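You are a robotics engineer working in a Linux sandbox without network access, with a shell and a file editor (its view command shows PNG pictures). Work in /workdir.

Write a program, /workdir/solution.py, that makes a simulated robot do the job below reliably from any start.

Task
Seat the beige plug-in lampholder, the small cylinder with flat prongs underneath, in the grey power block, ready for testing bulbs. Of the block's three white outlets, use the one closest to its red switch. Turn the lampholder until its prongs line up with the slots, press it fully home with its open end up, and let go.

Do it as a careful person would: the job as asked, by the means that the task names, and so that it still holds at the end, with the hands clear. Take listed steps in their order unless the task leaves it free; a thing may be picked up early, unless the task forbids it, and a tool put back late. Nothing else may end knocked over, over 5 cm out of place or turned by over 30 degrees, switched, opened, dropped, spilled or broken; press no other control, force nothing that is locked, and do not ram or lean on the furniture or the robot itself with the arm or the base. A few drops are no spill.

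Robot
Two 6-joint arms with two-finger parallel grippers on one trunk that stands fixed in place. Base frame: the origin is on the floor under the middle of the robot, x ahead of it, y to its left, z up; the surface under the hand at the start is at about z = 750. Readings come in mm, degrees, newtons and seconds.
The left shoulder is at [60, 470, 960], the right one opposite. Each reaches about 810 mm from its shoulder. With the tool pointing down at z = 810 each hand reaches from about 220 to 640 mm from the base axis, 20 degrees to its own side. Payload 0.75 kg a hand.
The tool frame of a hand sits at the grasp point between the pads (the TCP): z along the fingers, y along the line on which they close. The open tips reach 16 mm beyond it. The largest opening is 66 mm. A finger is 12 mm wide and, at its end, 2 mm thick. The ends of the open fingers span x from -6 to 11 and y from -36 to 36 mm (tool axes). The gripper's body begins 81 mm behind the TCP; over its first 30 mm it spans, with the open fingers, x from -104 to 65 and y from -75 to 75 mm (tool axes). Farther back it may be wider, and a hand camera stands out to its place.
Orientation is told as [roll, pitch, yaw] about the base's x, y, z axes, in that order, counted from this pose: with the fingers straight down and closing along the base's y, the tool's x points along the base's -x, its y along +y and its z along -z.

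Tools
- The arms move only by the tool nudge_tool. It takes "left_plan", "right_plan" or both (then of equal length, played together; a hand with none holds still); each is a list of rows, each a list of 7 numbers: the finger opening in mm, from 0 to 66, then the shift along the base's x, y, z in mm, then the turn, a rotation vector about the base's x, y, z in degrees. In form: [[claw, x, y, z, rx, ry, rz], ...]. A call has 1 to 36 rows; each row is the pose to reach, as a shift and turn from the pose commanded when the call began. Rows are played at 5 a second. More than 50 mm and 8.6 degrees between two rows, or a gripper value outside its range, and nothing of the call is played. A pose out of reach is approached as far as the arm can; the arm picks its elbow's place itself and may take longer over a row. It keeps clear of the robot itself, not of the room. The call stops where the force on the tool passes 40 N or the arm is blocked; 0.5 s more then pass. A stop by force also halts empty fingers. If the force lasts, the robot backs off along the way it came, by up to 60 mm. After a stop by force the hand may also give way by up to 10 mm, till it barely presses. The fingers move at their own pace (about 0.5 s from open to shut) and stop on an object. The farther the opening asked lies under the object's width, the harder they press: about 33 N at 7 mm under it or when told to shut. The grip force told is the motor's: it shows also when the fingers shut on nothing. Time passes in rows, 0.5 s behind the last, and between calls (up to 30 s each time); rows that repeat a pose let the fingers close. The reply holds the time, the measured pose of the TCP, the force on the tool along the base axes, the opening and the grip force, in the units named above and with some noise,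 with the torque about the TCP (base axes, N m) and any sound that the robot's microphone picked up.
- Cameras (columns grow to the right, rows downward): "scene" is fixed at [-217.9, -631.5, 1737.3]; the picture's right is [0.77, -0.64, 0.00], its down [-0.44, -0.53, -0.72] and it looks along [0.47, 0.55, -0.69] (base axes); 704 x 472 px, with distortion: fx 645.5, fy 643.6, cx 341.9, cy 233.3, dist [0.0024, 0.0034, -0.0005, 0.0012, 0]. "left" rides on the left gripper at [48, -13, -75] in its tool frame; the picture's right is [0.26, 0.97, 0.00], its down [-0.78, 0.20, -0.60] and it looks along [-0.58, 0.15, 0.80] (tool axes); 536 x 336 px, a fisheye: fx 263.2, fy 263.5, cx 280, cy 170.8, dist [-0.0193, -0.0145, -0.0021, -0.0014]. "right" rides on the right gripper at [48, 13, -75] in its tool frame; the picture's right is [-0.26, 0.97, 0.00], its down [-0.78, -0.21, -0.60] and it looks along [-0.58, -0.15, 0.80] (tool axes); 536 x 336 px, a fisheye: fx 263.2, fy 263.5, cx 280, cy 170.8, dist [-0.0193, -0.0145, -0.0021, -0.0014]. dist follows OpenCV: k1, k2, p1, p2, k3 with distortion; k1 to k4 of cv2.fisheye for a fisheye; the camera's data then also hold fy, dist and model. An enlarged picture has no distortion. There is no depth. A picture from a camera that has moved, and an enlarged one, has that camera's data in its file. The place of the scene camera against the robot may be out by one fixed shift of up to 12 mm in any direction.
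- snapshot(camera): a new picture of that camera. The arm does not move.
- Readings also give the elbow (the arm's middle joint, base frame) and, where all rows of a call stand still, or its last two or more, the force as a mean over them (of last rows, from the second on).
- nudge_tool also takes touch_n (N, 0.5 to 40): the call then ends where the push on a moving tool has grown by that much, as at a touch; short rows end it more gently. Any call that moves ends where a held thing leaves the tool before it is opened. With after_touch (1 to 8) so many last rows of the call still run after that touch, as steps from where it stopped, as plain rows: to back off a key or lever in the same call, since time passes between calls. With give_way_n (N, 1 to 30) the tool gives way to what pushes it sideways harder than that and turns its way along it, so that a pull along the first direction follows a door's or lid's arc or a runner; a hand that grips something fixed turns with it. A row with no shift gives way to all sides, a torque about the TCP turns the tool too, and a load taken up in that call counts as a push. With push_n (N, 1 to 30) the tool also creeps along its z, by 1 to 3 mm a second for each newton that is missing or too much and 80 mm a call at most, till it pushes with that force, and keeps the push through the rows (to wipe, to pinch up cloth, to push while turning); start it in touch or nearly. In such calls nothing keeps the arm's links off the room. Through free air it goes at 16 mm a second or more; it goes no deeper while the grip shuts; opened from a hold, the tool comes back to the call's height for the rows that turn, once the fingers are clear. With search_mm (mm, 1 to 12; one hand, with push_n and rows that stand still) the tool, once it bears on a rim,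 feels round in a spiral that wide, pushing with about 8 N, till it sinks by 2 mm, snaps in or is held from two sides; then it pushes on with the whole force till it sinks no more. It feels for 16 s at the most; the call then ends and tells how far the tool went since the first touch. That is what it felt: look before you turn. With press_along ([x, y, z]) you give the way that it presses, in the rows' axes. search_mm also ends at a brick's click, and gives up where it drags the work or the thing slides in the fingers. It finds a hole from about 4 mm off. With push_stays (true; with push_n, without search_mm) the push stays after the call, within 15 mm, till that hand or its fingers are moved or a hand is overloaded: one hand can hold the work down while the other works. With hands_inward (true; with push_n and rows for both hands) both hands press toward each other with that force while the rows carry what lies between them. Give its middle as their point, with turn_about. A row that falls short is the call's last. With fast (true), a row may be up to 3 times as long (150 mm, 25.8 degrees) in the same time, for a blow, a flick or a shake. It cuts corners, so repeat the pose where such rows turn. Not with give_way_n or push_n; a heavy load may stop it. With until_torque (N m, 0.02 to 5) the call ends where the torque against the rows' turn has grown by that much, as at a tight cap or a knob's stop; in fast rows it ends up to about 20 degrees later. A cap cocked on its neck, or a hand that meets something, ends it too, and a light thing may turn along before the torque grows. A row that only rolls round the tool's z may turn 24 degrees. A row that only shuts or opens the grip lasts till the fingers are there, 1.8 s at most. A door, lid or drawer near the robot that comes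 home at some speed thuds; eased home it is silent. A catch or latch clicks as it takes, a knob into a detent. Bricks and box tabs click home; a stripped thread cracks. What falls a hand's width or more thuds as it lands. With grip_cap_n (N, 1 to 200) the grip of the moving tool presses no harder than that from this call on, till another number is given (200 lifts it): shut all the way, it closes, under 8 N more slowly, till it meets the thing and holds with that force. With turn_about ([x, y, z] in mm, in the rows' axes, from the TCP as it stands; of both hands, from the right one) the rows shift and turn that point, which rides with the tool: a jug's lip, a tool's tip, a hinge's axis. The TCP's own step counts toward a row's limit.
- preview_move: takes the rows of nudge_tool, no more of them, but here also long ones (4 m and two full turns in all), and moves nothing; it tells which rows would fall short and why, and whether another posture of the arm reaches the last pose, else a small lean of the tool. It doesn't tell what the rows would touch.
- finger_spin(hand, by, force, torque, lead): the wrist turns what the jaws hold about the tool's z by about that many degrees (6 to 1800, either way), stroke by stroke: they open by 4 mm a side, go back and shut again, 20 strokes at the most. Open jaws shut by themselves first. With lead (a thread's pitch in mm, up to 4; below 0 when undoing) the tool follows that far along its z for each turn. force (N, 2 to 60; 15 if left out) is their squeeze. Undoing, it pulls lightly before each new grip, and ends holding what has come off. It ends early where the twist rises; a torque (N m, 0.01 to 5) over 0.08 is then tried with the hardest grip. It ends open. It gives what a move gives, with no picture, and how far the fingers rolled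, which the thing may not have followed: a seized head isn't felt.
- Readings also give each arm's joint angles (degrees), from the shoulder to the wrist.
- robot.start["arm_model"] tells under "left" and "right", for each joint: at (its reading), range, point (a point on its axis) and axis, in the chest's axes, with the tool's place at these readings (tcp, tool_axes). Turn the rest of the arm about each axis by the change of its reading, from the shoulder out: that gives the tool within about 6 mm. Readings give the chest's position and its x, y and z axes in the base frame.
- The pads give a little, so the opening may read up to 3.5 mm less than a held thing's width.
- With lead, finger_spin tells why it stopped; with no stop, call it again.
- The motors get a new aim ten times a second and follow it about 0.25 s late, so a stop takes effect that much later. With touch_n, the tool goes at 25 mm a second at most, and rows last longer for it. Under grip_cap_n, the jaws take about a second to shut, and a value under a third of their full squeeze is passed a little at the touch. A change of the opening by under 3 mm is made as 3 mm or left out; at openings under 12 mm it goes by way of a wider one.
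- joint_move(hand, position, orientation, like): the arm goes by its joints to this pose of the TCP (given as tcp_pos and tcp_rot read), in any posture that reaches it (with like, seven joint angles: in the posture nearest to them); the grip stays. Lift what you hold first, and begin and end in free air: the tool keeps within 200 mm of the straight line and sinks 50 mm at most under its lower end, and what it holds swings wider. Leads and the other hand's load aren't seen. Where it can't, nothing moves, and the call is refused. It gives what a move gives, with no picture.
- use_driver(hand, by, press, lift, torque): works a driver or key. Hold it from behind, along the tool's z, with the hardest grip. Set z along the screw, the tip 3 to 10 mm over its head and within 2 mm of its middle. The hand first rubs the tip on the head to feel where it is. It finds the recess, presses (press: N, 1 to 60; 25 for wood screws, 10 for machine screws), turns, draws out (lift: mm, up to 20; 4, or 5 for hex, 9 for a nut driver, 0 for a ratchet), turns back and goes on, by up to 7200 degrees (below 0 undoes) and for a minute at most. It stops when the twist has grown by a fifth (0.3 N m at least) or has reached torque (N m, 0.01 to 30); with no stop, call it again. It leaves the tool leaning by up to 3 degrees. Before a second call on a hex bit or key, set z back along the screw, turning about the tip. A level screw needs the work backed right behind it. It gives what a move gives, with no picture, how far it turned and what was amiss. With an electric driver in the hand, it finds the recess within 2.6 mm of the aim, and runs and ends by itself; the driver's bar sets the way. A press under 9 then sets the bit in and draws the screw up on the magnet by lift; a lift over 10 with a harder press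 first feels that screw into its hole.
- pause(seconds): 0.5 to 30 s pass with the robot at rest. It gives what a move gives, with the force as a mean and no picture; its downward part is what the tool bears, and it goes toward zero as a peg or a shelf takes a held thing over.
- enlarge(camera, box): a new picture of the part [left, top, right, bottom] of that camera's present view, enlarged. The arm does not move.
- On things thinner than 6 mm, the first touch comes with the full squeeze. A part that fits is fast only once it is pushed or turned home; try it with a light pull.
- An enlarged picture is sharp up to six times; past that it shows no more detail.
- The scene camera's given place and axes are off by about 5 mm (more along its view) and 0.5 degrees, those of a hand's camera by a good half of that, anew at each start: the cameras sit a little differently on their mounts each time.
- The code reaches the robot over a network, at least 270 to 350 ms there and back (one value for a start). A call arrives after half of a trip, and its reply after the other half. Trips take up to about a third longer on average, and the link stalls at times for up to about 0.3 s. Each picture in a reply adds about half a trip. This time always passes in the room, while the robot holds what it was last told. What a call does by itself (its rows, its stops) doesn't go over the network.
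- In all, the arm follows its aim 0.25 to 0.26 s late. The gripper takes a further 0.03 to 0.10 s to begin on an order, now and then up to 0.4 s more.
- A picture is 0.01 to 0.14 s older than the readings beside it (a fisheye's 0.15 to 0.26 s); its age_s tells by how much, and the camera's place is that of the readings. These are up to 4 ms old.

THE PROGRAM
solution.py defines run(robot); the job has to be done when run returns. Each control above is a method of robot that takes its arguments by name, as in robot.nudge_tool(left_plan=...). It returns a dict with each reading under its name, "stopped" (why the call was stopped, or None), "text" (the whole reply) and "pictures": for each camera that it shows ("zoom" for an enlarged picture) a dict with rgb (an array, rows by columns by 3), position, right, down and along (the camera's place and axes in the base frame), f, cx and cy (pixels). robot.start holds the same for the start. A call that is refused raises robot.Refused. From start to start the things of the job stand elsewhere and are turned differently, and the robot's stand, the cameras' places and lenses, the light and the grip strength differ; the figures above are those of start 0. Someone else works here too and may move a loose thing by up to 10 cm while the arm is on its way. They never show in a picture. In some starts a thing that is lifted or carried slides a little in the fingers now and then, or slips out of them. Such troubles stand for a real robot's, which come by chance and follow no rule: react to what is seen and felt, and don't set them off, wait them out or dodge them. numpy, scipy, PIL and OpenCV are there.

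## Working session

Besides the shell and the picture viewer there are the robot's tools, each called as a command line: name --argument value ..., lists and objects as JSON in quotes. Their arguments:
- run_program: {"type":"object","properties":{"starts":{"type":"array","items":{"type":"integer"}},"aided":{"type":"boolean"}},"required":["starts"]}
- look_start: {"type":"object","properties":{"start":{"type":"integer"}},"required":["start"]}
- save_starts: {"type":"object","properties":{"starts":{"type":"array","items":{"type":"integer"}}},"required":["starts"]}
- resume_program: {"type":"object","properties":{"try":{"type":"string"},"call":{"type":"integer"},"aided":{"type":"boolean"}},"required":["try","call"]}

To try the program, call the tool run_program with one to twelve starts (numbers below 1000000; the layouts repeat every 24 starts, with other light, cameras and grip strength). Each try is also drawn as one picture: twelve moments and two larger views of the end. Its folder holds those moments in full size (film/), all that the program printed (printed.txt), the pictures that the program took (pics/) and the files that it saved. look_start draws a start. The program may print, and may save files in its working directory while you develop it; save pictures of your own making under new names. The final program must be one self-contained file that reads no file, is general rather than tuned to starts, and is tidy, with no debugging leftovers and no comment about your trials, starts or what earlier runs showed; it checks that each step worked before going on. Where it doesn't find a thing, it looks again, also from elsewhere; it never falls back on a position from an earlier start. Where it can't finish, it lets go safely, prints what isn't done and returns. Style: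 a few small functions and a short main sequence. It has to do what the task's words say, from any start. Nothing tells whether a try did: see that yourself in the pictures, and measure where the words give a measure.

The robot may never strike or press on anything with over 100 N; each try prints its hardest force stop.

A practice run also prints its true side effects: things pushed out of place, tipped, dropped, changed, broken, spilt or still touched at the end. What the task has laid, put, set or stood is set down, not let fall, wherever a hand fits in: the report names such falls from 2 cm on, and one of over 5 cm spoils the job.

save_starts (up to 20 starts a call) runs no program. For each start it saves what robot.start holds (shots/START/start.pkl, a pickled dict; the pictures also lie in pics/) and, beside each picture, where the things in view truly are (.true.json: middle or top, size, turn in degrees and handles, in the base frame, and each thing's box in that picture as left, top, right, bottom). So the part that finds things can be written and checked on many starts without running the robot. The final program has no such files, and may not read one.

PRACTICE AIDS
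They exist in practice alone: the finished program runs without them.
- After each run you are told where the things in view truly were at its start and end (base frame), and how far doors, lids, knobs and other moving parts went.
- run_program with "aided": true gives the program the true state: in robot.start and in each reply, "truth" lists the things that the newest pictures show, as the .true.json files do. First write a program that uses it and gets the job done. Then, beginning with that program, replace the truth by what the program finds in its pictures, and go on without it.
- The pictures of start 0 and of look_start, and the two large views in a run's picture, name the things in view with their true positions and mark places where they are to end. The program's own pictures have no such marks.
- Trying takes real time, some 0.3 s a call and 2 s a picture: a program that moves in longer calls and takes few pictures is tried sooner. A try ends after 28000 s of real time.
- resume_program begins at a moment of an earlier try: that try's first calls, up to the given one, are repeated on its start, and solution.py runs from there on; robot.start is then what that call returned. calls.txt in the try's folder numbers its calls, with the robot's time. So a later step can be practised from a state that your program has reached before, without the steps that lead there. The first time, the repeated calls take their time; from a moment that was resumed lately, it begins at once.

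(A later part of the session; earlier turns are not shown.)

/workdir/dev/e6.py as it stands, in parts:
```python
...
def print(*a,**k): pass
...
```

run_program --starts '[1006,1007,1008,1009,1010,1011,1012,1013,1014,1015]'

```text
start 1006: the program ran to its end; ended at 120 s after 75 calls; force stops 1, the hardest at 40 N; side effects: none; picture: runs/064_start1006/film.png
truly, at the start (base frame, mm): plug-in lampholder middle [316.0, 99.0, 778.0], turned 11.0 degrees; right bench outlet middle [490.0, -45.0, 781.0], turned -90.0 degrees; reset button middle [480.0, -84.0, 792.0], slid to -0.0 (shut 0.0, open 3.0); power block switch middle [490.0, -142.0, 794.0], turned to -12.0 degrees (shut -12.0, open 12.0); test button middle [500.0, -84.0, 792.0], slid to -0.0 (shut 0.0, open 3.0); dimmer knob middle [490.0, -213.0, 797.0], turned to 135.0 degrees (shut -135.0, open 135.0); outlet tester middle [578.0, 159.0, 763.0], turned -107.0 degrees; battery cap middle [575.0, 73.0, 759.0], turned 99.0 degrees; pliers middle [433.0, -249.0, 758.0], turned 88.0 degrees; voltage pen middle [585.0, 0.0, 759.0], turned 99.0 degrees; insulating tape middle [500.0, -322.0, 759.0], turned -90.0 degrees
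truly, at the end (base frame, mm): plug-in lampholder middle [490.0, -45.0, 803.0], turned 91.0 degrees; right bench outlet middle [490.0, -45.0, 781.0], turned -90.0 degrees; reset button middle [480.0, -84.0, 792.0], slid to -0.0 (shut 0.0, open 3.0); test button middle [500.0, -84.0, 792.0], slid to -0.0 (shut 0.0, open 3.0); voltage pen button middle [588.0, -14.0, 770.0], slid to -0.0 (shut 0.0, open 2.0); voltage pen middle [585.0, 0.0, 759.0], turned 99.0 degrees; battery cap middle [575.0, 73.0, 759.0], turned 99.0 degrees; power block switch middle [490.0, -142.0, 794.0], turned to -12.0 degrees (shut -12.0, open 12.0); outlet tester middle [578.0, 159.0, 763.0], turned -107.0 degrees; dimmer knob middle [490.0, -213.0, 797.0], turned to 135.0 degrees (shut -135.0, open 135.0); chrome cover plate middle [700.0, -80.0, 760.0], turned -90.0 degrees; pliers middle [433.0, -249.0, 758.0], turned 88.0 degrees; cross screwdriver middle [595.0, -225.0, 765.0], turned -84.0 degrees; insulating tape middle [500.0, -322.0, 759.0], turned -90.0 degrees; sponge middle [600.0, -520.0, 816.0]; parts dish middle [840.0, 45.0, 771.0], turned -90.0 degrees
truly, parts that move: reset button slides from 0 (shut) to 3 (open) mm: -0 at the start, -0 to -0 on the way, -0 at the end; power block switch turns from -12 (shut) to 12 (open) degrees: -12 at the start, -12 to -12 on the way, -12 at the end; test button slides from 0 (shut) to 3 (open) mm: -0 at the start, -0 to -0 on the way, -0 at the end; dimmer knob turns from -135 (shut) to 135 (open) degrees: 135 at the start, 135 to 135 on the way, 135 at the end; voltage pen button slides from 0 (shut) to 2 (open) mm: -0 at the start, -0 to -0 on the way, -0 at the end
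The lampholder is plugged in.

start 1007: the program ran to its end; ended at 205 s after 128 calls; force stops 0; side effects: none; picture: runs/064_start1007/film.png
truly, at the start (base frame, mm): plug-in lampholder middle [228.0, -120.0, 778.0], turned -96.0 degrees; right bench outlet middle [490.0, -95.0, 781.0], turned -90.0 degrees; dimmer knob middle [490.0, -263.0, 797.0], turned to 135.0 degrees (shut -135.0, open 135.0); pliers middle [433.0, -299.0, 758.0], turned 88.0 degrees; insulating tape middle [500.0, -372.0, 759.0], turned -90.0 degrees; reset button middle [480.0, -134.0, 792.0], slid to -0.0 (shut 0.0, open 3.0); power block switch middle [490.0, -192.0, 794.0], turned to -12.0 degrees (shut -12.0, open 12.0); test button middle [500.0, -134.0, 792.0], slid to -0.0 (shut 0.0, open 3.0); cross screwdriver middle [595.0, -275.0, 765.0], turned -84.0 degrees; sponge middle [600.0, -570.0, 816.0]; battery cap middle [575.0, 23.0, 759.0], turned 99.0 degrees; voltage pen middle [585.0, -50.0, 759.0], turned 99.0 degrees; outlet tester middle [578.0, 109.0, 763.0], turned -107.0 degrees
truly, at the end (base frame, mm): plug-in lampholder middle [489.0, -95.0, 802.0], turned 89.0 degrees; right bench outlet middle [490.0, -95.0, 781.0], turned -90.0 degrees; reset button middle [480.0, -134.0, 792.0], slid to -0.0 (shut 0.0, open 3.0); test button middle [500.0, -134.0, 792.0], slid to -0.0 (shut 0.0, open 3.0); power block switch middle [490.0, -192.0, 794.0], turned to -12.0 degrees (shut -12.0, open 12.0); voltage pen button middle [588.0, -64.0, 770.0], slid to -0.0 (shut 0.0, open 2.0); voltage pen middle [585.0, -50.0, 759.0], turned 99.0 degrees; dimmer knob middle [490.0, -263.0, 797.0], turned to 135.0 degrees (shut -135.0, open 135.0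); battery cap middle [575.0, 23.0, 759.0], turned 99.0 degrees; pliers middle [433.0, -299.0, 758.0], turned 88.0 degrees; cross screwdriver middle [595.0, -275.0, 765.0], turned -84.0 degrees; outlet tester middle [578.0, 109.0, 763.0], turned -107.0 degrees; chrome cover plate middle [700.0, -130.0, 760.0], turned -90.0 degrees; fourth lampholder middle [529.0, 403.0, 767.0], turned to 0.0 degrees (shut -2.0, open 2.0); extension cord middle [442.0, 488.0, 754.0]; insulating tape middle [500.0, -372.0, 759.0], turned -90.0 degrees
truly, parts that move: dimmer knob turns from -135 (shut) to 135 (open) degrees: 135 at the start, 135 to 135 on the way, 135 at the end; reset button slides from 0 (shut) to 3 (open) mm: -0 at the start, -0 to -0 on the way, -0 at the end; power block switch turns from -12 (shut) to 12 (open) degrees: -12 at the start, -12 to -12 on the way, -12 at the end; test button slides from 0 (shut) to 3 (open) mm: -0 at the start, -0 to -0 on the way, -0 at the end; fourth lampholder turns from -2 (shut) to 2 (open) degrees: 0 at the start, 0 to 0 on the way, 0 at the end; third lampholder turns from -2 (shut) to 2 (open) degrees: 0 at the start, 0 to 0 on the way, 0 at the end; voltage pen button slides from 0 (shut) to 2 (open) mm: -0 at the start, -0 to -0 on the way, -0 at the end
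Setback: the lampholder is no longer where it was
The lampholder is plugged in.

start 1008: the program ran to its end; ended at 242 s after 141 calls; force stops 0; side effects: none; picture: runs/064_start1008/film.png
truly, at the start (base frame, mm): plug-in lampholder middle [311.0, -73.0, 778.0], turned 176.0 degrees; right bench outlet middle [490.0, -95.0, 781.0], turned -90.0 degrees; dimmer knob middle [490.0, -263.0, 797.0], turned to 135.0 degrees (shut -135.0, open 135.0); insulating tape middle [500.0, -372.0, 759.0], turned -90.0 degrees; pliers middle [433.0, -299.0, 758.0], turned 88.0 degrees; power block switch middle [490.0, -192.0, 794.0], turned to -12.0 degrees (shut -12.0, open 12.0); reset button middle [480.0, -134.0, 792.0], slid to -0.0 (shut 0.0, open 3.0); battery cap middle [575.0, 23.0, 759.0], turned 99.0 degrees; outlet tester middle [578.0, 109.0, 763.0], turned -107.0 degrees; test button middle [500.0, -134.0, 792.0], slid to -0.0 (shut 0.0, open 3.0); cross screwdriver middle [595.0, -275.0, 765.0], turned -84.0 degrees; sponge middle [600.0, -570.0, 816.0]; voltage pen middle [585.0, -50.0, 759.0], turned 99.0 degrees; glass cleaner trigger middle [814.0, -524.0, 1025.0], turned to -0.0 degrees (shut 0.0, open 20.0); chrome cover plate middle [700.0, -130.0, 760.0], turned -90.0 degrees; glass cleaner middle [820.0, -560.0, 935.0], turned -80.0 degrees
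truly, at the end (base frame, mm): plug-in lampholder middle [489.0, -95.0, 803.0], turned -92.0 degrees; right bench outlet middle [490.0, -95.0, 781.0], turned -90.0 degrees; reset button middle [480.0, -134.0, 792.0], slid to -0.0 (shut 0.0, open 3.0); test button middle [500.0, -134.0, 792.0], slid to -0.0 (shut 0.0, open 3.0); voltage pen button middle [588.0, -64.0, 770.0], slid to -0.0 (shut 0.0, open 2.0); voltage pen middle [585.0, -50.0, 759.0], turned 99.0 degrees; power block switch middle [490.0, -192.0, 794.0], turned to -12.0 degrees (shut -12.0, open 12.0); outlet tester middle [578.0, 109.0, 763.0], turned -107.0 degrees; dimmer knob middle [490.0, -263.0, 797.0], turned to 135.0 degrees (shut -135.0, open 135.0); pliers middle [433.0, -299.0, 758.0], turned 88.0 degrees; chrome cover plate middle [700.0, -130.0, 760.0], turned -90.0 degrees; cross screwdriver middle [595.0, -275.0, 765.0], turned -84.0 degrees; insulating tape middle [500.0, -372.0, 759.0], turned -90.0 degrees; parts dish middle [840.0, -5.0, 771.0], turned -90.0 degrees; sponge middle [600.0, -570.0, 816.0]; warm white globe bulb middle [855.0, -177.0, 802.0], turned 180.0 degrees
truly, parts that move: dimmer knob turns from -135 (shut) to 135 (open) degrees: 135 at the start, 135 to 135 on the way, 135 at the end; power block switch turns from -12 (shut) to 12 (open) degrees: -12 at the start, -12 to -12 on the way, -12 at the end; reset button slides from 0 (shut) to 3 (open) mm: -0 at the start, -0 to -0 on the way, -0 at the end; test button slides from 0 (shut) to 3 (open) mm: -0 at the start, -0 to -0 on the way, -0 at the end; glass cleaner trigger turns from 0 (shut) to 20 (open) degrees: -0 at the start, -0 to -0 on the way, -0 at the end; third lampholder turns from -2 (shut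) to 2 (open) degrees: 0 at the start, 0 to 0 on the way, 0 at the end; fourth lampholder turns from -2 (shut) to 2 (open) degrees: 0 at the start, 0 to 0 on the way, 0 at the end; voltage pen button slides from 0 (shut) to 2 (open) mm: -0 at the start, -0 to -0 on the way, -0 at the end
Setback: the lampholder is no longer where it was
The lampholder is plugged in.

start 1009: the program ran to its end; ended at 115 s after 74 calls; force stops 0; side effects: none; picture: runs/064_start1009/film.png
truly, at the start (base frame, mm): plug-in lampholder middle [225.0, -52.0, 778.0], turned 27.0 degrees; right bench outlet middle [490.0, -45.0, 781.0], turned -90.0 degrees; dimmer knob middle [490.0, -213.0, 797.0], turned to 135.0 degrees (shut -135.0, open 135.0); power block switch middle [490.0, -142.0, 794.0], turned to -12.0 degrees (shut -12.0, open 12.0); reset button middle [480.0, -84.0, 792.0], slid to -0.0 (shut 0.0, open 3.0); pliers middle [433.0, -249.0, 758.0], turned 88.0 degrees; test button middle [500.0, -84.0, 792.0], slid to -0.0 (shut 0.0, open 3.0); insulating tape middle [500.0, -322.0, 759.0], turned -90.0 degrees; battery cap middle [575.0, 73.0, 759.0], turned 99.0 degrees; cross screwdriver middle [595.0, -225.0, 765.0], turned -84.0 degrees; voltage pen middle [585.0, 0.0, 759.0], turned 99.0 degrees; outlet tester middle [578.0, 159.0, 763.0], turned -107.0 degrees
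truly, at the end (base frame, mm): plug-in lampholder middle [489.0, -45.0, 803.0], turned -88.0 degrees; right bench outlet middle [490.0, -45.0, 781.0], turned -90.0 degrees; reset button middle [480.0, -84.0, 792.0], slid to -0.0 (shut 0.0, open 3.0); test button middle [500.0, -84.0, 792.0], slid to -0.0 (shut 0.0, open 3.0); power block switch middle [490.0, -142.0, 794.0], turned to -12.0 degrees (shut -12.0, open 12.0); dimmer knob middle [490.0, -213.0, 797.0], turned to 135.0 degrees (shut -135.0, open 135.0); voltage pen middle [585.0, 0.0, 759.0], turned 99.0 degrees; battery cap middle [575.0, 73.0, 759.0], turned 99.0 degrees; pliers middle [433.0, -249.0, 758.0], turned 88.0 degrees; cross screwdriver middle [595.0, -225.0, 765.0], turned -84.0 degrees; chrome cover plate middle [700.0, -80.0, 760.0], turned -90.0 degrees; outlet tester middle [578.0, 159.0, 763.0], turned -107.0 degrees; insulating tape middle [500.0, -322.0, 759.0], turned -90.0 degrees; fourth lampholder middle [529.0, 453.0, 767.0], turned to 0.0 degrees (shut -2.0, open 2.0); extension cord middle [442.0, 538.0, 754.0]; neutral cord tail middle [431.0, 585.0, 753.0]
truly, parts that move: dimmer knob turns from -135 (shut) to 135 (open) degrees: 135 at the start, 135 to 135 on the way, 135 at the end; power block switch turns from -12 (shut) to 12 (open) degrees: -12 at the start, -12 to -12 on the way, -12 at the end; reset button slides from 0 (shut) to 3 (open) mm: -0 at the start, -0 to -0 on the way, -0 at the end; test button slides from 0 (shut) to 3 (open) mm: -0 at the start, -0 to -0 on the way, -0 at the end; fourth lampholder turns from -2 (shut) to 2 (open) degrees: 0 at the start, 0 to 0 on the way, 0 at the end; voltage pen button slides from 0 (shut) to 2 (open) mm: -0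 at the start, -0 to -0 on the way, -0 at the end
The lampholder is plugged in.

start 1010: the program ran to its end; ended at 112 s after 69 calls; force stops 0; side effects: none; picture: runs/064_start1010/film.png
truly, at the start (base frame, mm): plug-in lampholder middle [229.0, 37.0, 778.0], turned 173.0 degrees; right bench outlet middle [540.0, -95.0, 781.0], turned -90.0 degrees; reset button middle [530.0, -134.0, 792.0], slid to -0.0 (shut 0.0, open 3.0); power block switch middle [540.0, -192.0, 794.0], turned to -12.0 degrees (shut -12.0, open 12.0); test button middle [550.0, -134.0, 792.0], slid to -0.0 (shut 0.0, open 3.0); dimmer knob middle [540.0, -263.0, 797.0], turned to 135.0 degrees (shut -135.0, open 135.0); pliers middle [483.0, -299.0, 758.0], turned 88.0 degrees; outlet tester middle [628.0, 109.0, 763.0], turned -107.0 degrees; battery cap middle [625.0, 23.0, 759.0], turned 99.0 degrees; voltage pen middle [635.0, -50.0, 759.0], turned 99.0 degrees; voltage pen button middle [638.0, -64.0, 770.0], slid to -0.0 (shut 0.0, open 2.0); insulating tape middle [550.0, -372.0, 759.0], turned -90.0 degrees
truly, at the end (base frame, mm): plug-in lampholder middle [540.0, -96.0, 803.0], turned 90.0 degrees; right bench outlet middle [540.0, -95.0, 781.0], turned -90.0 degrees; reset button middle [530.0, -134.0, 792.0], slid to -0.0 (shut 0.0, open 3.0); test button middle [550.0, -134.0, 792.0], slid to -0.0 (shut 0.0, open 3.0); power block switch middle [540.0, -192.0, 794.0], turned to -12.0 degrees (shut -12.0, open 12.0); dimmer knob middle [540.0, -263.0, 797.0], turned to 135.0 degrees (shut -135.0, open 135.0); voltage pen button middle [638.0, -64.0, 770.0], slid to -0.0 (shut 0.0, open 2.0); voltage pen middle [635.0, -50.0,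 759.0], turned 99.0 degrees; pliers middle [483.0, -299.0, 758.0], turned 88.0 degrees; cross screwdriver middle [645.0, -275.0, 765.0], turned -84.0 degrees; battery cap middle [625.0, 23.0, 759.0], turned 99.0 degrees; insulating tape middle [550.0, -372.0, 759.0], turned -90.0 degrees; chrome cover plate middle [750.0, -130.0, 760.0], turned -90.0 degrees; outlet tester middle [628.0, 109.0, 763.0], turned -107.0 degrees; extension cord middle [492.0, 488.0, 754.0]; fourth lampholder middle [579.0, 403.0, 767.0], turned to 0.0 degrees (shut -2.0, open 2.0)
truly, parts that move: reset button slides from 0 (shut) to 3 (open) mm: -0 at the start, -0 to -0 on the way, -0 at the end; power block switch turns from -12 (shut) to 12 (open) degrees: -12 at the start, -12 to -12 on the way, -12 at the end; test button slides from 0 (shut) to 3 (open) mm: -0 at the start, -0 to -0 on the way, -0 at the end; dimmer knob turns from -135 (shut) to 135 (open) degrees: 135 at the start, 135 to 135 on the way, 135 at the end; voltage pen button slides from 0 (shut) to 2 (open) mm: -0 at the start, -0 to -0 on the way, -0 at the end; fourth lampholder turns from -2 (shut) to 2 (open) degrees: 0 at the start, 0 to 0 on the way, 0 at the end
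The lampholder is plugged in.

start 1011: the program ran to its end; ended at 116 s after 72 calls; force stops 1, the hardest at 40 N; side effects: none; picture: runs/064_start1011/film.png
truly, at the start (base frame, mm): plug-in lampholder middle [241.0, 167.0, 778.0], turned -149.0 degrees; right bench outlet middle [490.0, 5.0, 781.0], turned -90.0 degrees; reset button middle [480.0, -34.0, 792.0], slid to -0.0 (shut 0.0, open 3.0); power block switch middle [490.0, -92.0, 794.0], turned to -12.0 degrees (shut -12.0, open 12.0); dimmer knob middle [490.0, -163.0, 797.0], turned to 135.0 degrees (shut -135.0, open 135.0); test button middle [500.0, -34.0, 792.0], slid to -0.0 (shut 0.0, open 3.0); pliers middle [433.0, -199.0, 758.0], turned 88.0 degrees; outlet tester middle [578.0, 209.0, 763.0], turned -107.0 degrees; insulating tape middle [500.0, -272.0, 759.0], turned -90.0 degrees; battery cap middle [575.0, 123.0, 759.0], turned 99.0 degrees; voltage pen button middle [588.0, 36.0, 770.0], slid to -0.0 (shut 0.0, open 2.0); cross screwdriver middle [595.0, -175.0, 765.0], turned -84.0 degrees
truly, at the end (base frame, mm): plug-in lampholder middle [491.0, 5.0, 803.0], turned -90.0 degrees; right bench outlet middle [490.0, 5.0, 781.0], turned -90.0 degrees; reset button middle [480.0, -34.0, 792.0], slid to -0.0 (shut 0.0, open 3.0); test button middle [500.0, -34.0, 792.0], slid to -0.0 (shut 0.0, open 3.0); voltage pen button middle [588.0, 36.0, 770.0], slid to -0.0 (shut 0.0, open 2.0); voltage pen middle [585.0, 50.0, 759.0], turned 99.0 degrees; battery cap middle [575.0, 123.0, 759.0], turned 99.0 degrees; power block switch middle [490.0, -92.0, 794.0], turned to -12.0 degrees (shut -12.0, open 12.0); outlet tester middle [578.0, 209.0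, 763.0], turned -107.0 degrees; dimmer knob middle [490.0, -163.0, 797.0], turned to 135.0 degrees (shut -135.0, open 135.0); chrome cover plate middle [700.0, -30.0, 760.0], turned -90.0 degrees; cross screwdriver middle [595.0, -175.0, 765.0], turned -84.0 degrees; pliers middle [433.0, -199.0, 758.0], turned 88.0 degrees; insulating tape middle [500.0, -272.0, 759.0], turned -90.0 degrees; sponge middle [600.0, -470.0, 816.0]; parts dish middle [840.0, 95.0, 771.0], turned -90.0 degrees
truly, parts that move: reset button slides from 0 (shut) to 3 (open) mm: -0 at the start, -0 to -0 on the way, -0 at the end; power block switch turns from -12 (shut) to 12 (open) degrees: -12 at the start, -12 to -12 on the way, -12 at the end; dimmer knob turns from -135 (shut) to 135 (open) degrees: 135 at the start, 135 to 135 on the way, 135 at the end; test button slides from 0 (shut) to 3 (open) mm: -0 at the start, -0 to -0 on the way, -0 at the end; voltage pen button slides from 0 (shut) to 2 (open) mm: -0 at the start, -0 to -0 on the way, -0 at the end
The lampholder is plugged in.

start 1012: the program ran to its end; ended at 219 s after 135 calls; force stops 0; side effects: none; picture: runs/064_start1012/film.png
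truly, at the start (base frame, mm): plug-in lampholder middle [348.0, 67.0, 778.0], turned 150.0 degrees; right bench outlet middle [490.0, -45.0, 781.0], turned -90.0 degrees; outlet tester middle [578.0, 159.0, 763.0], turned -107.0 degrees; battery cap middle [575.0, 73.0, 759.0], turned 99.0 degrees; power block switch middle [490.0, -142.0, 794.0], turned to -12.0 degrees (shut -12.0, open 12.0); reset button middle [480.0, -84.0, 792.0], slid to -0.0 (shut 0.0, open 3.0); dimmer knob middle [490.0, -213.0, 797.0], turned to 135.0 degrees (shut -135.0, open 135.0); test button middle [500.0, -84.0, 792.0], slid to -0.0 (shut 0.0, open 3.0); voltage pen middle [585.0, 0.0, 759.0], turned 99.0 degrees; pliers middle [433.0, -249.0, 758.0], turned 88.0 degrees; fourth lampholder middle [529.0, 453.0, 767.0], turned to 0.0 degrees (shut -2.0, open 2.0); insulating tape middle [500.0, -322.0, 759.0], turned -90.0 degrees; cross screwdriver middle [595.0, -225.0, 765.0], turned -84.0 degrees; extension cord middle [442.0, 538.0, 754.0]; split cord end middle [438.0, 538.0, 752.0], turned -90.0 degrees; mounting crossbar middle [625.0, 459.0, 751.0], turned -111.0 degrees
truly, at the end (base frame, mm): plug-in lampholder middle [490.0, -45.0, 803.0], turned 87.0 degrees; right bench outlet middle [490.0, -45.0, 781.0], turned -90.0 degrees; reset button middle [480.0, -84.0, 792.0], slid to -0.0 (shut 0.0, open 3.0); test button middle [500.0, -84.0, 792.0], slid to -0.0 (shut 0.0, open 3.0); voltage pen button middle [588.0, -14.0, 770.0], slid to -0.0 (shut 0.0, open 2.0); battery cap middle [575.0, 73.0, 759.0], turned 99.0 degrees; voltage pen middle [585.0, 0.0, 759.0], turned 99.0 degrees; power block switch middle [490.0, -142.0, 794.0], turned to -12.0 degrees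 (shut -12.0, open 12.0); outlet tester middle [578.0, 159.0, 763.0], turned -107.0 degrees; dimmer knob middle [490.0, -213.0, 797.0], turned to 135.0 degrees (shut -135.0, open 135.0); pliers middle [433.0, -249.0, 758.0], turned 88.0 degrees; chrome cover plate middle [700.0, -80.0, 760.0], turned -90.0 degrees; insulating tape middle [500.0, -322.0, 759.0], turned -90.0 degrees; cross screwdriver middle [595.0, -225.0, 765.0], turned -84.0 degrees; sponge middle [600.0, -520.0, 816.0]; parts dish middle [840.0, 45.0, 771.0], turned -90.0 degrees
truly, parts that move: power block switch turns from -12 (shut) to 12 (open) degrees: -12 at the start, -12 to -12 on the way, -12 at the end; reset button slides from 0 (shut) to 3 (open) mm: -0 at the start, -0 to -0 on the way, -0 at the end; dimmer knob turns from -135 (shut) to 135 (open) degrees: 135 at the start, 135 to 135 on the way, 135 at the end; test button slides from 0 (shut) to 3 (open) mm: -0 at the start, -0 to -0 on the way, -0 at the end; fourth lampholder turns from -2 (shut) to 2 (open) degrees: 0 at the start, 0 to 0 on the way, 0 at the end; voltage pen button slides from 0 (shut) to 2 (open) mm: -0 at the start, -0 to -0 on the way, -0 at the end
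Setback: the lampholder is no longer where it was
The lampholder is plugged in.

start 1013: the program ran to its end; ended at 127 s after 74 calls; force stops 0; side effects: none; picture: runs/064_start1013/film.png
truly, at the start (base frame, mm): plug-in lampholder middle [308.0, 123.0, 778.0], turned 27.0 degrees; right bench outlet middle [490.0, -45.0, 781.0], turned -90.0 degrees; outlet tester middle [578.0, 159.0, 763.0], turned -107.0 degrees; battery cap middle [575.0, 73.0, 759.0], turned 99.0 degrees; reset button middle [480.0, -84.0, 792.0], slid to -0.0 (shut 0.0, open 3.0); test button middle [500.0, -84.0, 792.0], slid to -0.0 (shut 0.0, open 3.0); voltage pen middle [585.0, 0.0, 759.0], turned 99.0 degrees; power block switch middle [490.0, -142.0, 794.0], turned to -12.0 degrees (shut -12.0, open 12.0); dimmer knob middle [490.0, -213.0, 797.0], turned to 135.0 degrees (shut -135.0, open 135.0); fourth lampholder middle [529.0, 453.0, 767.0], turned to 0.0 degrees (shut -2.0, open 2.0); pliers middle [433.0, -249.0, 758.0], turned 88.0 degrees; extension cord middle [442.0, 538.0, 754.0]; split cord end middle [438.0, 538.0, 752.0], turned -90.0 degrees; mounting crossbar middle [625.0, 459.0, 751.0], turned -111.0 degrees
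truly, at the end (base frame, mm): plug-in lampholder middle [490.0, -45.0, 803.0], turned -91.0 degrees; right bench outlet middle [490.0, -45.0, 781.0], turned -90.0 degrees; reset button middle [480.0, -84.0, 792.0], slid to -0.0 (shut 0.0, open 3.0); test button middle [500.0, -84.0, 792.0], slid to -0.0 (shut 0.0, open 3.0); power block switch middle [490.0, -142.0, 794.0], turned to -12.0 degrees (shut -12.0, open 12.0); voltage pen button middle [588.0, -14.0, 770.0], slid to -0.0 (shut 0.0, open 2.0); voltage pen middle [585.0, 0.0, 759.0], turned 99.0 degrees; battery cap middle [575.0, 73.0, 759.0], turned 99.0 degrees; dimmer knob middle [490.0, -213.0, 797.0], turned to 135.0 degrees (shut -135.0, open 135.0); outlet tester middle [578.0, 159.0, 763.0], turned -107.0 degrees; pliers middle [433.0, -249.0, 758.0], turned 88.0 degrees; cross screwdriver middle [595.0, -225.0, 765.0], turned -84.0 degrees; chrome cover plate middle [700.0, -80.0, 760.0], turned -90.0 degrees; fourth lampholder middle [529.0, 453.0, 767.0], turned to 0.0 degrees (shut -2.0, open 2.0); insulating tape middle [500.0, -322.0, 759.0], turned -90.0 degrees; split cord end middle [438.0, 538.0, 752.0], turned -90.0 degrees
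truly, parts that move: reset button slides from 0 (shut) to 3 (open) mm: -0 at the start, -0 to -0 on the way, -0 at the end; test button slides from 0 (shut) to 3 (open) mm: -0 at the start, -0 to -0 on the way, -0 at the end; power block switch turns from -12 (shut) to 12 (open) degrees: -12 at the start, -12 to -12 on the way, -12 at the end; dimmer knob turns from -135 (shut) to 135 (open) degrees: 135 at the start, 135 to 135 on the way, 135 at the end; fourth lampholder turns from -2 (shut) to 2 (open) degrees: 0 at the start, 0 to 0 on the way, 0 at the end; voltage pen button slides from 0 (shut) to 2 (open) mm: -0 at the start, -0 to -0 on the way, -0 at the end
The lampholder is plugged in.

start 1014: the program ran to its end; ended at 112 s after 71 calls; force stops 0; side effects: none; picture: runs/064_start1014/film.png
truly, at the start (base frame, mm): plug-in lampholder middle [273.0, -58.0, 778.0], turned 160.0 degrees; right bench outlet middle [490.0, 5.0, 781.0], turned -90.0 degrees; dimmer knob middle [490.0, -163.0, 797.0], turned to 135.0 degrees (shut -135.0, open 135.0); pliers middle [433.0, -199.0, 758.0], turned 88.0 degrees; insulating tape middle [500.0, -272.0, 759.0], turned -90.0 degrees; battery cap middle [575.0, 123.0, 759.0], turned 99.0 degrees; voltage pen middle [585.0, 50.0, 759.0], turned 99.0 degrees; cross screwdriver middle [595.0, -175.0, 765.0], turned -84.0 degrees; outlet tester middle [578.0, 209.0, 763.0], turned -107.0 degrees; sponge middle [600.0, -470.0, 816.0]; chrome cover plate middle [700.0, -30.0, 760.0], turned -90.0 degrees
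truly, at the end (base frame, mm): plug-in lampholder middle [489.0, 5.0, 803.0], turned 90.0 degrees; right bench outlet middle [490.0, 5.0, 781.0], turned -90.0 degrees; reset button middle [480.0, -34.0, 792.0], slid to -0.0 (shut 0.0, open 3.0); test button middle [500.0, -34.0, 792.0], slid to -0.0 (shut 0.0, open 3.0); power block switch middle [490.0, -92.0, 794.0], turned to -12.0 degrees (shut -12.0, open 12.0); dimmer knob middle [490.0, -163.0, 797.0], turned to 135.0 degrees (shut -135.0, open 135.0); voltage pen button middle [588.0, 36.0, 770.0], slid to -0.0 (shut 0.0, open 2.0); voltage pen middle [585.0, 50.0, 759.0], turned 99.0 degrees; cross screwdriver middle [595.0, -175.0, 765.0], turned -84.0 degrees; pliers middle [433.0, -199.0, 758.0], turned 88.0 degrees; battery cap middle [575.0, 123.0, 759.0], turned 99.0 degrees; insulating tape middle [500.0, -272.0, 759.0], turned -90.0 degrees; chrome cover plate middle [700.0, -30.0, 760.0], turned -90.0 degrees; outlet tester middle [578.0, 209.0, 763.0], turned -107.0 degrees; fourth lampholder middle [529.0, 503.0, 767.0], turned to 0.0 degrees (shut -2.0, open 2.0); extension cord middle [443.0, 588.0, 754.0]
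truly, parts that move: dimmer knob turns from -135 (shut) to 135 (open) degrees: 135 at the start, 135 to 135 on the way, 135 at the end; fourth lampholder turns from -2 (shut) to 2 (open) degrees: 0 at the start, 0 to 0 on the way, 0 at the end; reset button slides from 0 (shut) to 3 (open) mm: -0 at the start, -0 to -0 on the way, -0 at the end; power block switch turns from -12 (shut) to 12 (open) degrees: -12 at the start, -12 to -12 on the way, -12 at the end; test button slides from 0 (shut) to 3 (open) mm: -0 at the start, -0 to -0 on the way, -0 at the end; voltage pen button slides from 0 (shut) to 2 (open) mm: -0 at the start, -0 to -0 on the way, -0 at the end
The lampholder is plugged in.

start 1015: the program ran to its end; ended at 204 s after 131 calls; force stops 2, the hardest at 40 N; side effects: none; picture: runs/064_start1015/film.png
truly, at the start (base frame, mm): plug-in lampholder middle [335.0, -16.0, 778.0], turned 94.0 degrees; right bench outlet middle [540.0, -45.0, 781.0], turned -90.0 degrees; reset button middle [530.0, -84.0, 792.0], slid to -0.0 (shut 0.0, open 3.0); power block switch middle [540.0, -142.0, 794.0], turned to -12.0 degrees (shut -12.0, open 12.0); dimmer knob middle [540.0, -213.0, 797.0], turned to 135.0 degrees (shut -135.0, open 135.0); test button middle [550.0, -84.0, 792.0], slid to -0.0 (shut 0.0, open 3.0); pliers middle [483.0, -249.0, 758.0], turned 88.0 degrees; insulating tape middle [550.0, -322.0, 759.0], turned -90.0 degrees; cross screwdriver middle [645.0, -225.0, 765.0], turned -84.0 degrees; voltage pen button middle [638.0, -14.0, 770.0], slid to -0.0 (shut 0.0, open 2.0); voltage pen middle [635.0, 0.0, 759.0], turned 99.0 degrees; battery cap middle [625.0, 73.0, 759.0], turned 99.0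 degrees
truly, at the end (base frame, mm): plug-in lampholder middle [540.0, -45.0, 803.0], turned 89.0 degrees; right bench outlet middle [540.0, -45.0, 781.0], turned -90.0 degrees; reset button middle [530.0, -84.0, 792.0], slid to -0.0 (shut 0.0, open 3.0); test button middle [550.0, -84.0, 792.0], slid to -0.0 (shut 0.0, open 3.0); power block switch middle [540.0, -142.0, 794.0], turned to -12.0 degrees (shut -12.0, open 12.0); voltage pen button middle [638.0, -14.0, 770.0], slid to -0.0 (shut 0.0, open 2.0); voltage pen middle [635.0, 0.0, 759.0], turned 99.0 degrees; pliers middle [483.0, -249.0, 758.0], turned 88.0 degrees; cross screwdriver middle [645.0, -225.0, 765.0], turned -84.0 degrees; battery cap middle [625.0, 73.0, 759.0], turned 99.0 degrees; chrome cover plate middle [750.0, -80.0, 760.0], turned -90.0 degrees; outlet tester middle [628.0, 159.0, 763.0], turned -107.0 degrees; fourth lampholder middle [579.0, 453.0, 767.0], turned to 0.0 degrees (shut -2.0, open 2.0); split cord end middle [488.0, 538.0, 752.0], turned -90.0 degrees; extension cord middle [492.0, 538.0, 754.0]; neutral cord tail middle [481.0, 585.0, 753.0]
truly, parts that move: reset button slides from 0 (shut) to 3 (open) mm: -0 at the start, -0 to -0 on the way, -0 at the end; power block switch turns from -12 (shut) to 12 (open) degrees: -12 at the start, -12 to -12 on the way, -12 at the end; dimmer knob turns from -135 (shut) to 135 (open) degrees: 135 at the start, 135 to 135 on the way, 135 at the end; test button slides from 0 (shut) to 3 (open) mm: -0 at the start, -0 to -0 on the way, -0 at the end; voltage pen button slides from 0 (shut) to 2 (open) mm: -0 at the start, -0 to -0 on the way, -0 at the end; fourth lampholder turns from -2 (shut) to 2 (open) degrees: 0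 at the start, 0 to 0 on the way, 0 at the end
Setback: the lampholder is no longer where it was
The lampholder is plugged in.
```

```bash
cd /workdir && ls runs/064_start1006 runs/064_start1006/film && ls runs/064_start1006/pics | tail -5 && for d in runs/064_start10*; do echo $d $(grep -ci snap $d/calls.txt) $(tail -1 $d/calls.txt | cut -c1-200); done; python3 -c "
from PIL import Image
import glob
print(Image.open('runs/064_start1006/film.png').size)
for f in sorted(glob.glob('runs/064_start1006/film/*')): print(f, Image.open(f).size)
"
```

```text
runs/064_start1006:
calls.txt
film
film.png
pics
printed.txt
solution.py

runs/064_start1006/film:
00_0s.png
01_12s.png
02_17s.png
03_29s.png
04_42s.png
05_57s.png
06_66s.png
07_82s.png
08_95s.png
09_106s.png
10_112s.png
11_120s.png
083_zoom.png
085_zoom.json
085_zoom.png
090_zoom.json
090_zoom.png
runs/064_start1006 5 75 120.1 s nudge_tool
runs/064_start1007 8 127 204.9 s nudge_tool
runs/064_start1008 10 141 242.1 s nudge_tool
runs/064_start1009 4 74 115.0 s nudge_tool
runs/064_start1010 4 69 111.3 s nudge_tool
runs/064_start1011 4 72 115.9 s nudge_tool
runs/064_start1012 10 135 219.2 s nudge_tool
runs/064_start1013 4 74 127.3 s nudge_tool
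runs/064_start1014 4 71 111.7 s nudge_tool
runs/064_start1015 9 131 204.3 s nudge_tool
(1280, 1000)
runs/064_start1006/film/00_0s.png (640, 400)
runs/064_start1006/film/01_12s.png (640, 400)
runs/064_start1006/film/02_17s.png (640, 400)
runs/064_start1006/film/03_29s.png (640, 400)
runs/064_start1006/film/04_42s.png (640, 400)
runs/064_start1006/film/05_57s.png (640, 400)
runs/064_start1006/film/06_66s.png (640, 400)
runs/064_start1006/film/07_82s.png (640, 400)
runs/064_start1006/film/08_95s.png (640, 400)
runs/064_start1006/film/09_106s.png (640, 400)
runs/064_start1006/film/10_112s.png (640, 400)
runs/064_start1006/film/11_120s.png (640, 400)
```

View /workdir/runs/064_start1015/film.png

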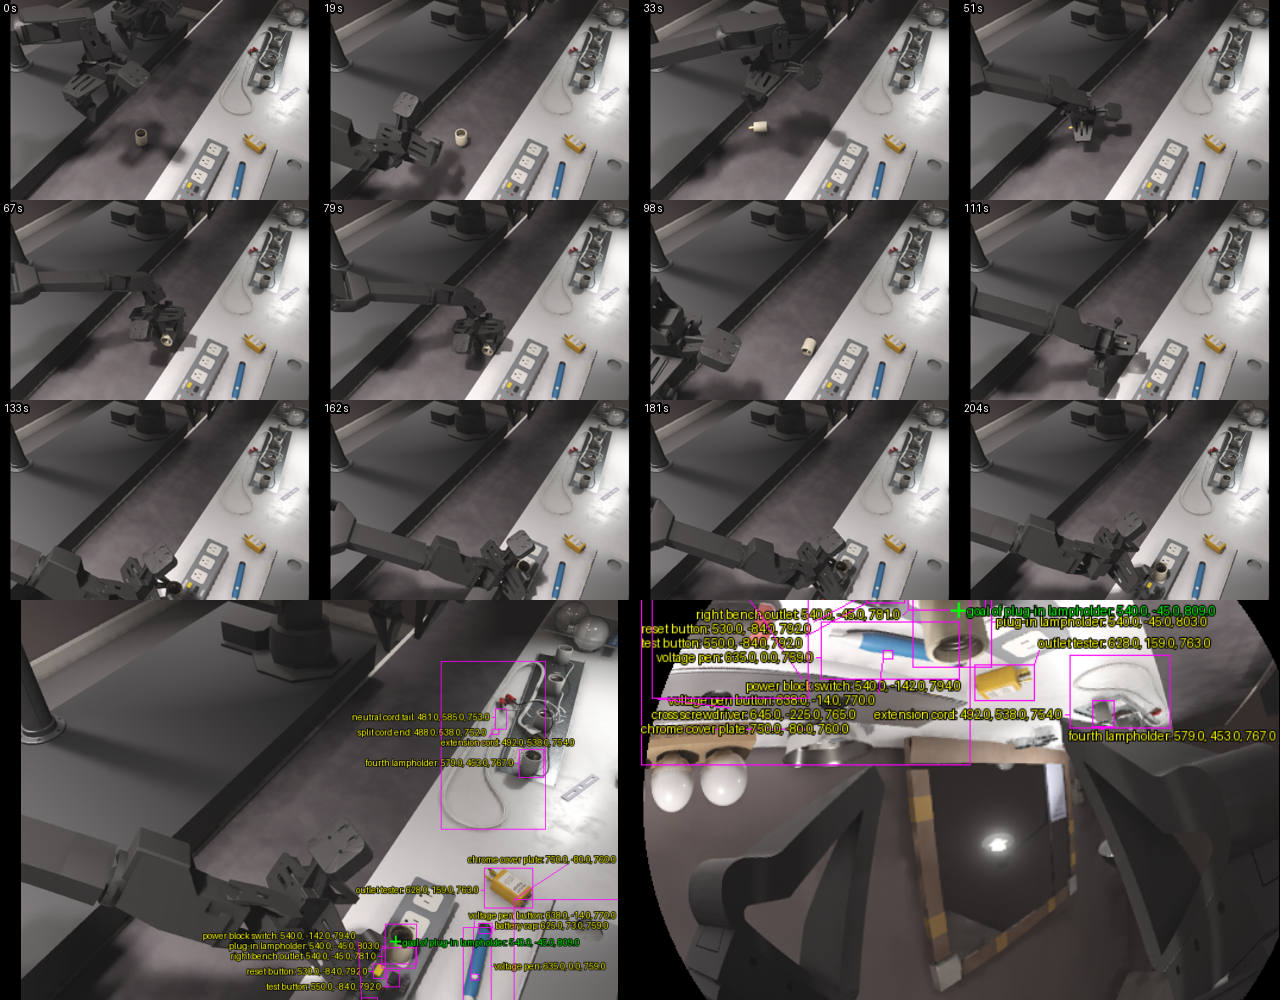

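```bash
cd /workdir && python3 -c "
from PIL import Image, ImageDraw
import glob
ds=sorted(glob.glob('runs/064_start10*'))
W=380
M=Image.new('RGB',(W*5,W*2))
for i,d in enumerate(ds):
    f=sorted(glob.glob(d+'/pics/*_zoom.png'))[-1]
    im=Image.open(f).convert('RGB').rotate(180).resize((W,W))
    ImageDraw.Draw(im).text((4,4),d[-4:],fill=(255,255,0))
    M.paste(im,((i%5)*W,(i//5)*W))
M.save('m_end064.png')
"; for s in 1006 1011 1015; do echo == $s; grep -n -i -E "stop|force|40" runs/064_start$s/calls.txt | head; done; head -5 runs/064_start1015/calls.txt
```

```text
== 1006
28:28 40.6 s nudge_tool
40:40 61.2 s nudge_tool
== 1011
29:29 40.9 s joint_move
40:40 60.9 s enlarge
== 1015
28:28 40.5 s joint_move
40:40 56.4 s enlarge
1 1.7 s joint_move
2 3.3 s joint_move
3 3.6 s snapshot
4 5.7 s joint_move
5 6.1 s snapshot
```

View /workdir/m_end064.png

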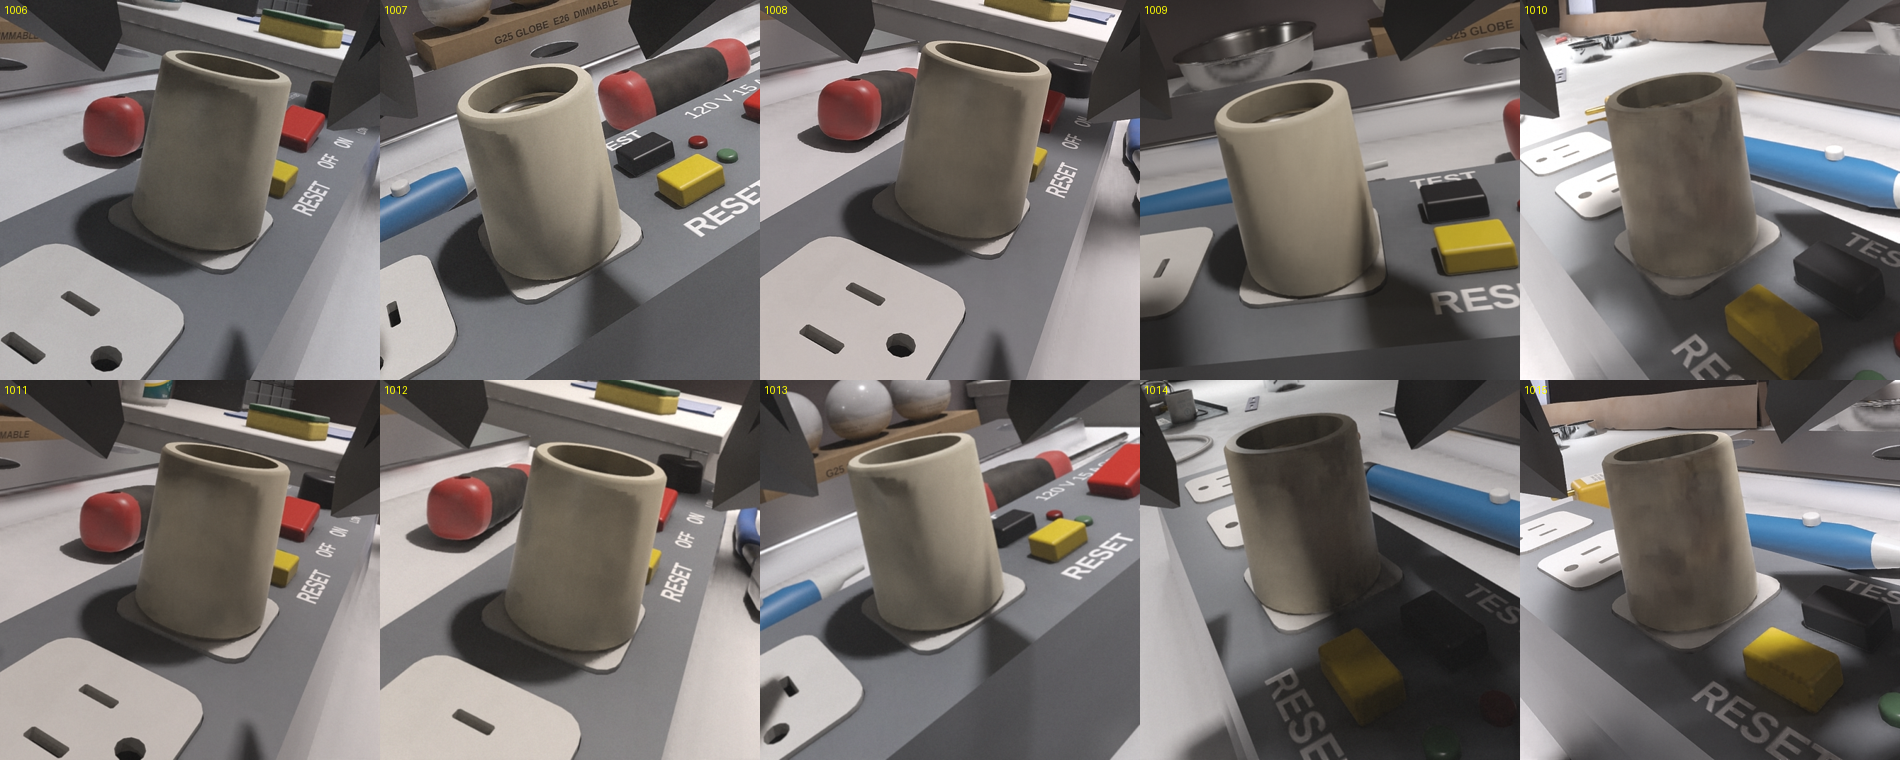

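```bash
cd /workdir && python3 -c "
from PIL import Image, ImageDraw
import glob
ds=['runs/064_start%d'%s for s in (1007,1008,1012,1015)]
M=Image.new('RGB',(480*4,300*4))
for j,d in enumerate(ds):
    for i,f in enumerate(sorted(glob.glob(d+'/film/*'))[:4]):
        im=Image.open(f).convert('RGB').resize((480,300))
        ImageDraw.Draw(im).text((4,4),d[-4:]+' '+f.split('/')[-1],fill=(255,255,0))
        M.paste(im,(i*480,j*300))
M.save('m_moved064.png')
M=Image.new('RGB',(240*8,240*4))
for j,d in enumerate(ds):
    for i,f in enumerate(sorted(glob.glob(d+'/pics/*_zoom.png'))[:8]):
        im=Image.open(f).convert('RGB').resize((240,240))
        ImageDraw.Draw(im).text((4,4),d[-4:]+' '+f.split('/')[-1],fill=(255,255,0))
        M.paste(im,(i*240,j*240))
M.save('m_moved064z.png')
"; for s in 1007 1008 1012 1015; do echo == $s; head -26 runs/064_start$s/calls.txt | awk '{printf "%s:%s(%s) ", $1,$4,$2}'; echo; done
```

```text
== 1007
1:joint_move(2.3) 2:joint_move(4.1) 3:snapshot(4.4) 4:joint_move(6.7) 5:snapshot(7.2) 6:enlarge(7.7) 7:joint_move(11.7) 8:nudge_tool(14.0) 9:enlarge(14.4) 10:enlarge(15.2) 11:nudge_tool(18.1) 12:nudge_tool(19.9) 13:joint_move(21.4) 14:nudge_tool(23.4) 15:enlarge(23.8) 16:enlarge(24.7) 17:nudge_tool(27.3) 18:enlarge(27.7) 19:nudge_tool(30.2) 20:nudge_tool(32.4) 21:joint_move(35.8) 22:snapshot(36.1) 23:joint_move(38.4) 24:snapshot(38.7) 25:enlarge(39.3) 26:enlarge(40.1) 
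== 1008
1:joint_move(1.6) 2:joint_move(3.5) 3:snapshot(3.8) 4:joint_move(6.1) 5:snapshot(6.5) 6:enlarge(7.1) 7:joint_move(11.1) 8:nudge_tool(13.1) 9:enlarge(13.6) 10:enlarge(14.5) 11:nudge_tool(17.7) 12:nudge_tool(19.6) 13:joint_move(22.1) 14:nudge_tool(24.2) 15:nudge_tool(25.7) 16:nudge_tool(27.1) 17:enlarge(27.6) 18:enlarge(28.5) 19:nudge_tool(30.9) 20:enlarge(31.3) 21:nudge_tool(33.7) 22:nudge_tool(35.8) 23:joint_move(38.9) 24:snapshot(39.3) 25:joint_move(41.6) 26:snapshot(42.0) 
== 1012
1:joint_move(1.4) 2:joint_move(2.9) 3:snapshot(3.2) 4:joint_move(5.6) 5:snapshot(5.9) 6:enlarge(6.4) 7:joint_move(9.0) 8:joint_move(10.9) 9:snapshot(11.3) 10:enlarge(11.9) 11:joint_move(16.0) 12:nudge_tool(18.2) 13:enlarge(18.6) 14:enlarge(19.4) 15:nudge_tool(22.5) 16:nudge_tool(24.3) 17:joint_move(26.2) 18:nudge_tool(28.3) 19:nudge_tool(29.7) 20:nudge_tool(31.2) 21:enlarge(31.5) 22:enlarge(32.3) 23:nudge_tool(35.1) 24:enlarge(35.4) 25:nudge_tool(37.9) 26:nudge_tool(40.3) 
== 1015
1:joint_move(1.7) 2:joint_move(3.3) 3:snapshot(3.6) 4:joint_move(5.7) 5:snapshot(6.1) 6:enlarge(6.5) 7:joint_move(10.4) 8:nudge_tool(12.6) 9:enlarge(12.9) 10:enlarge(13.8) 11:nudge_tool(16.8) 12:nudge_tool(18.6) 13:joint_move(19.9) 14:nudge_tool(21.9) 15:enlarge(22.3) 16:enlarge(23.2) 17:nudge_tool(25.6) 18:enlarge(25.9) 19:nudge_tool(28.2) 20:nudge_tool(30.2) 21:joint_move(33.0) 22:snapshot(33.4) 23:joint_move(35.6) 24:snapshot(35.9) 25:enlarge(36.4) 26:enlarge(37.2) 
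```

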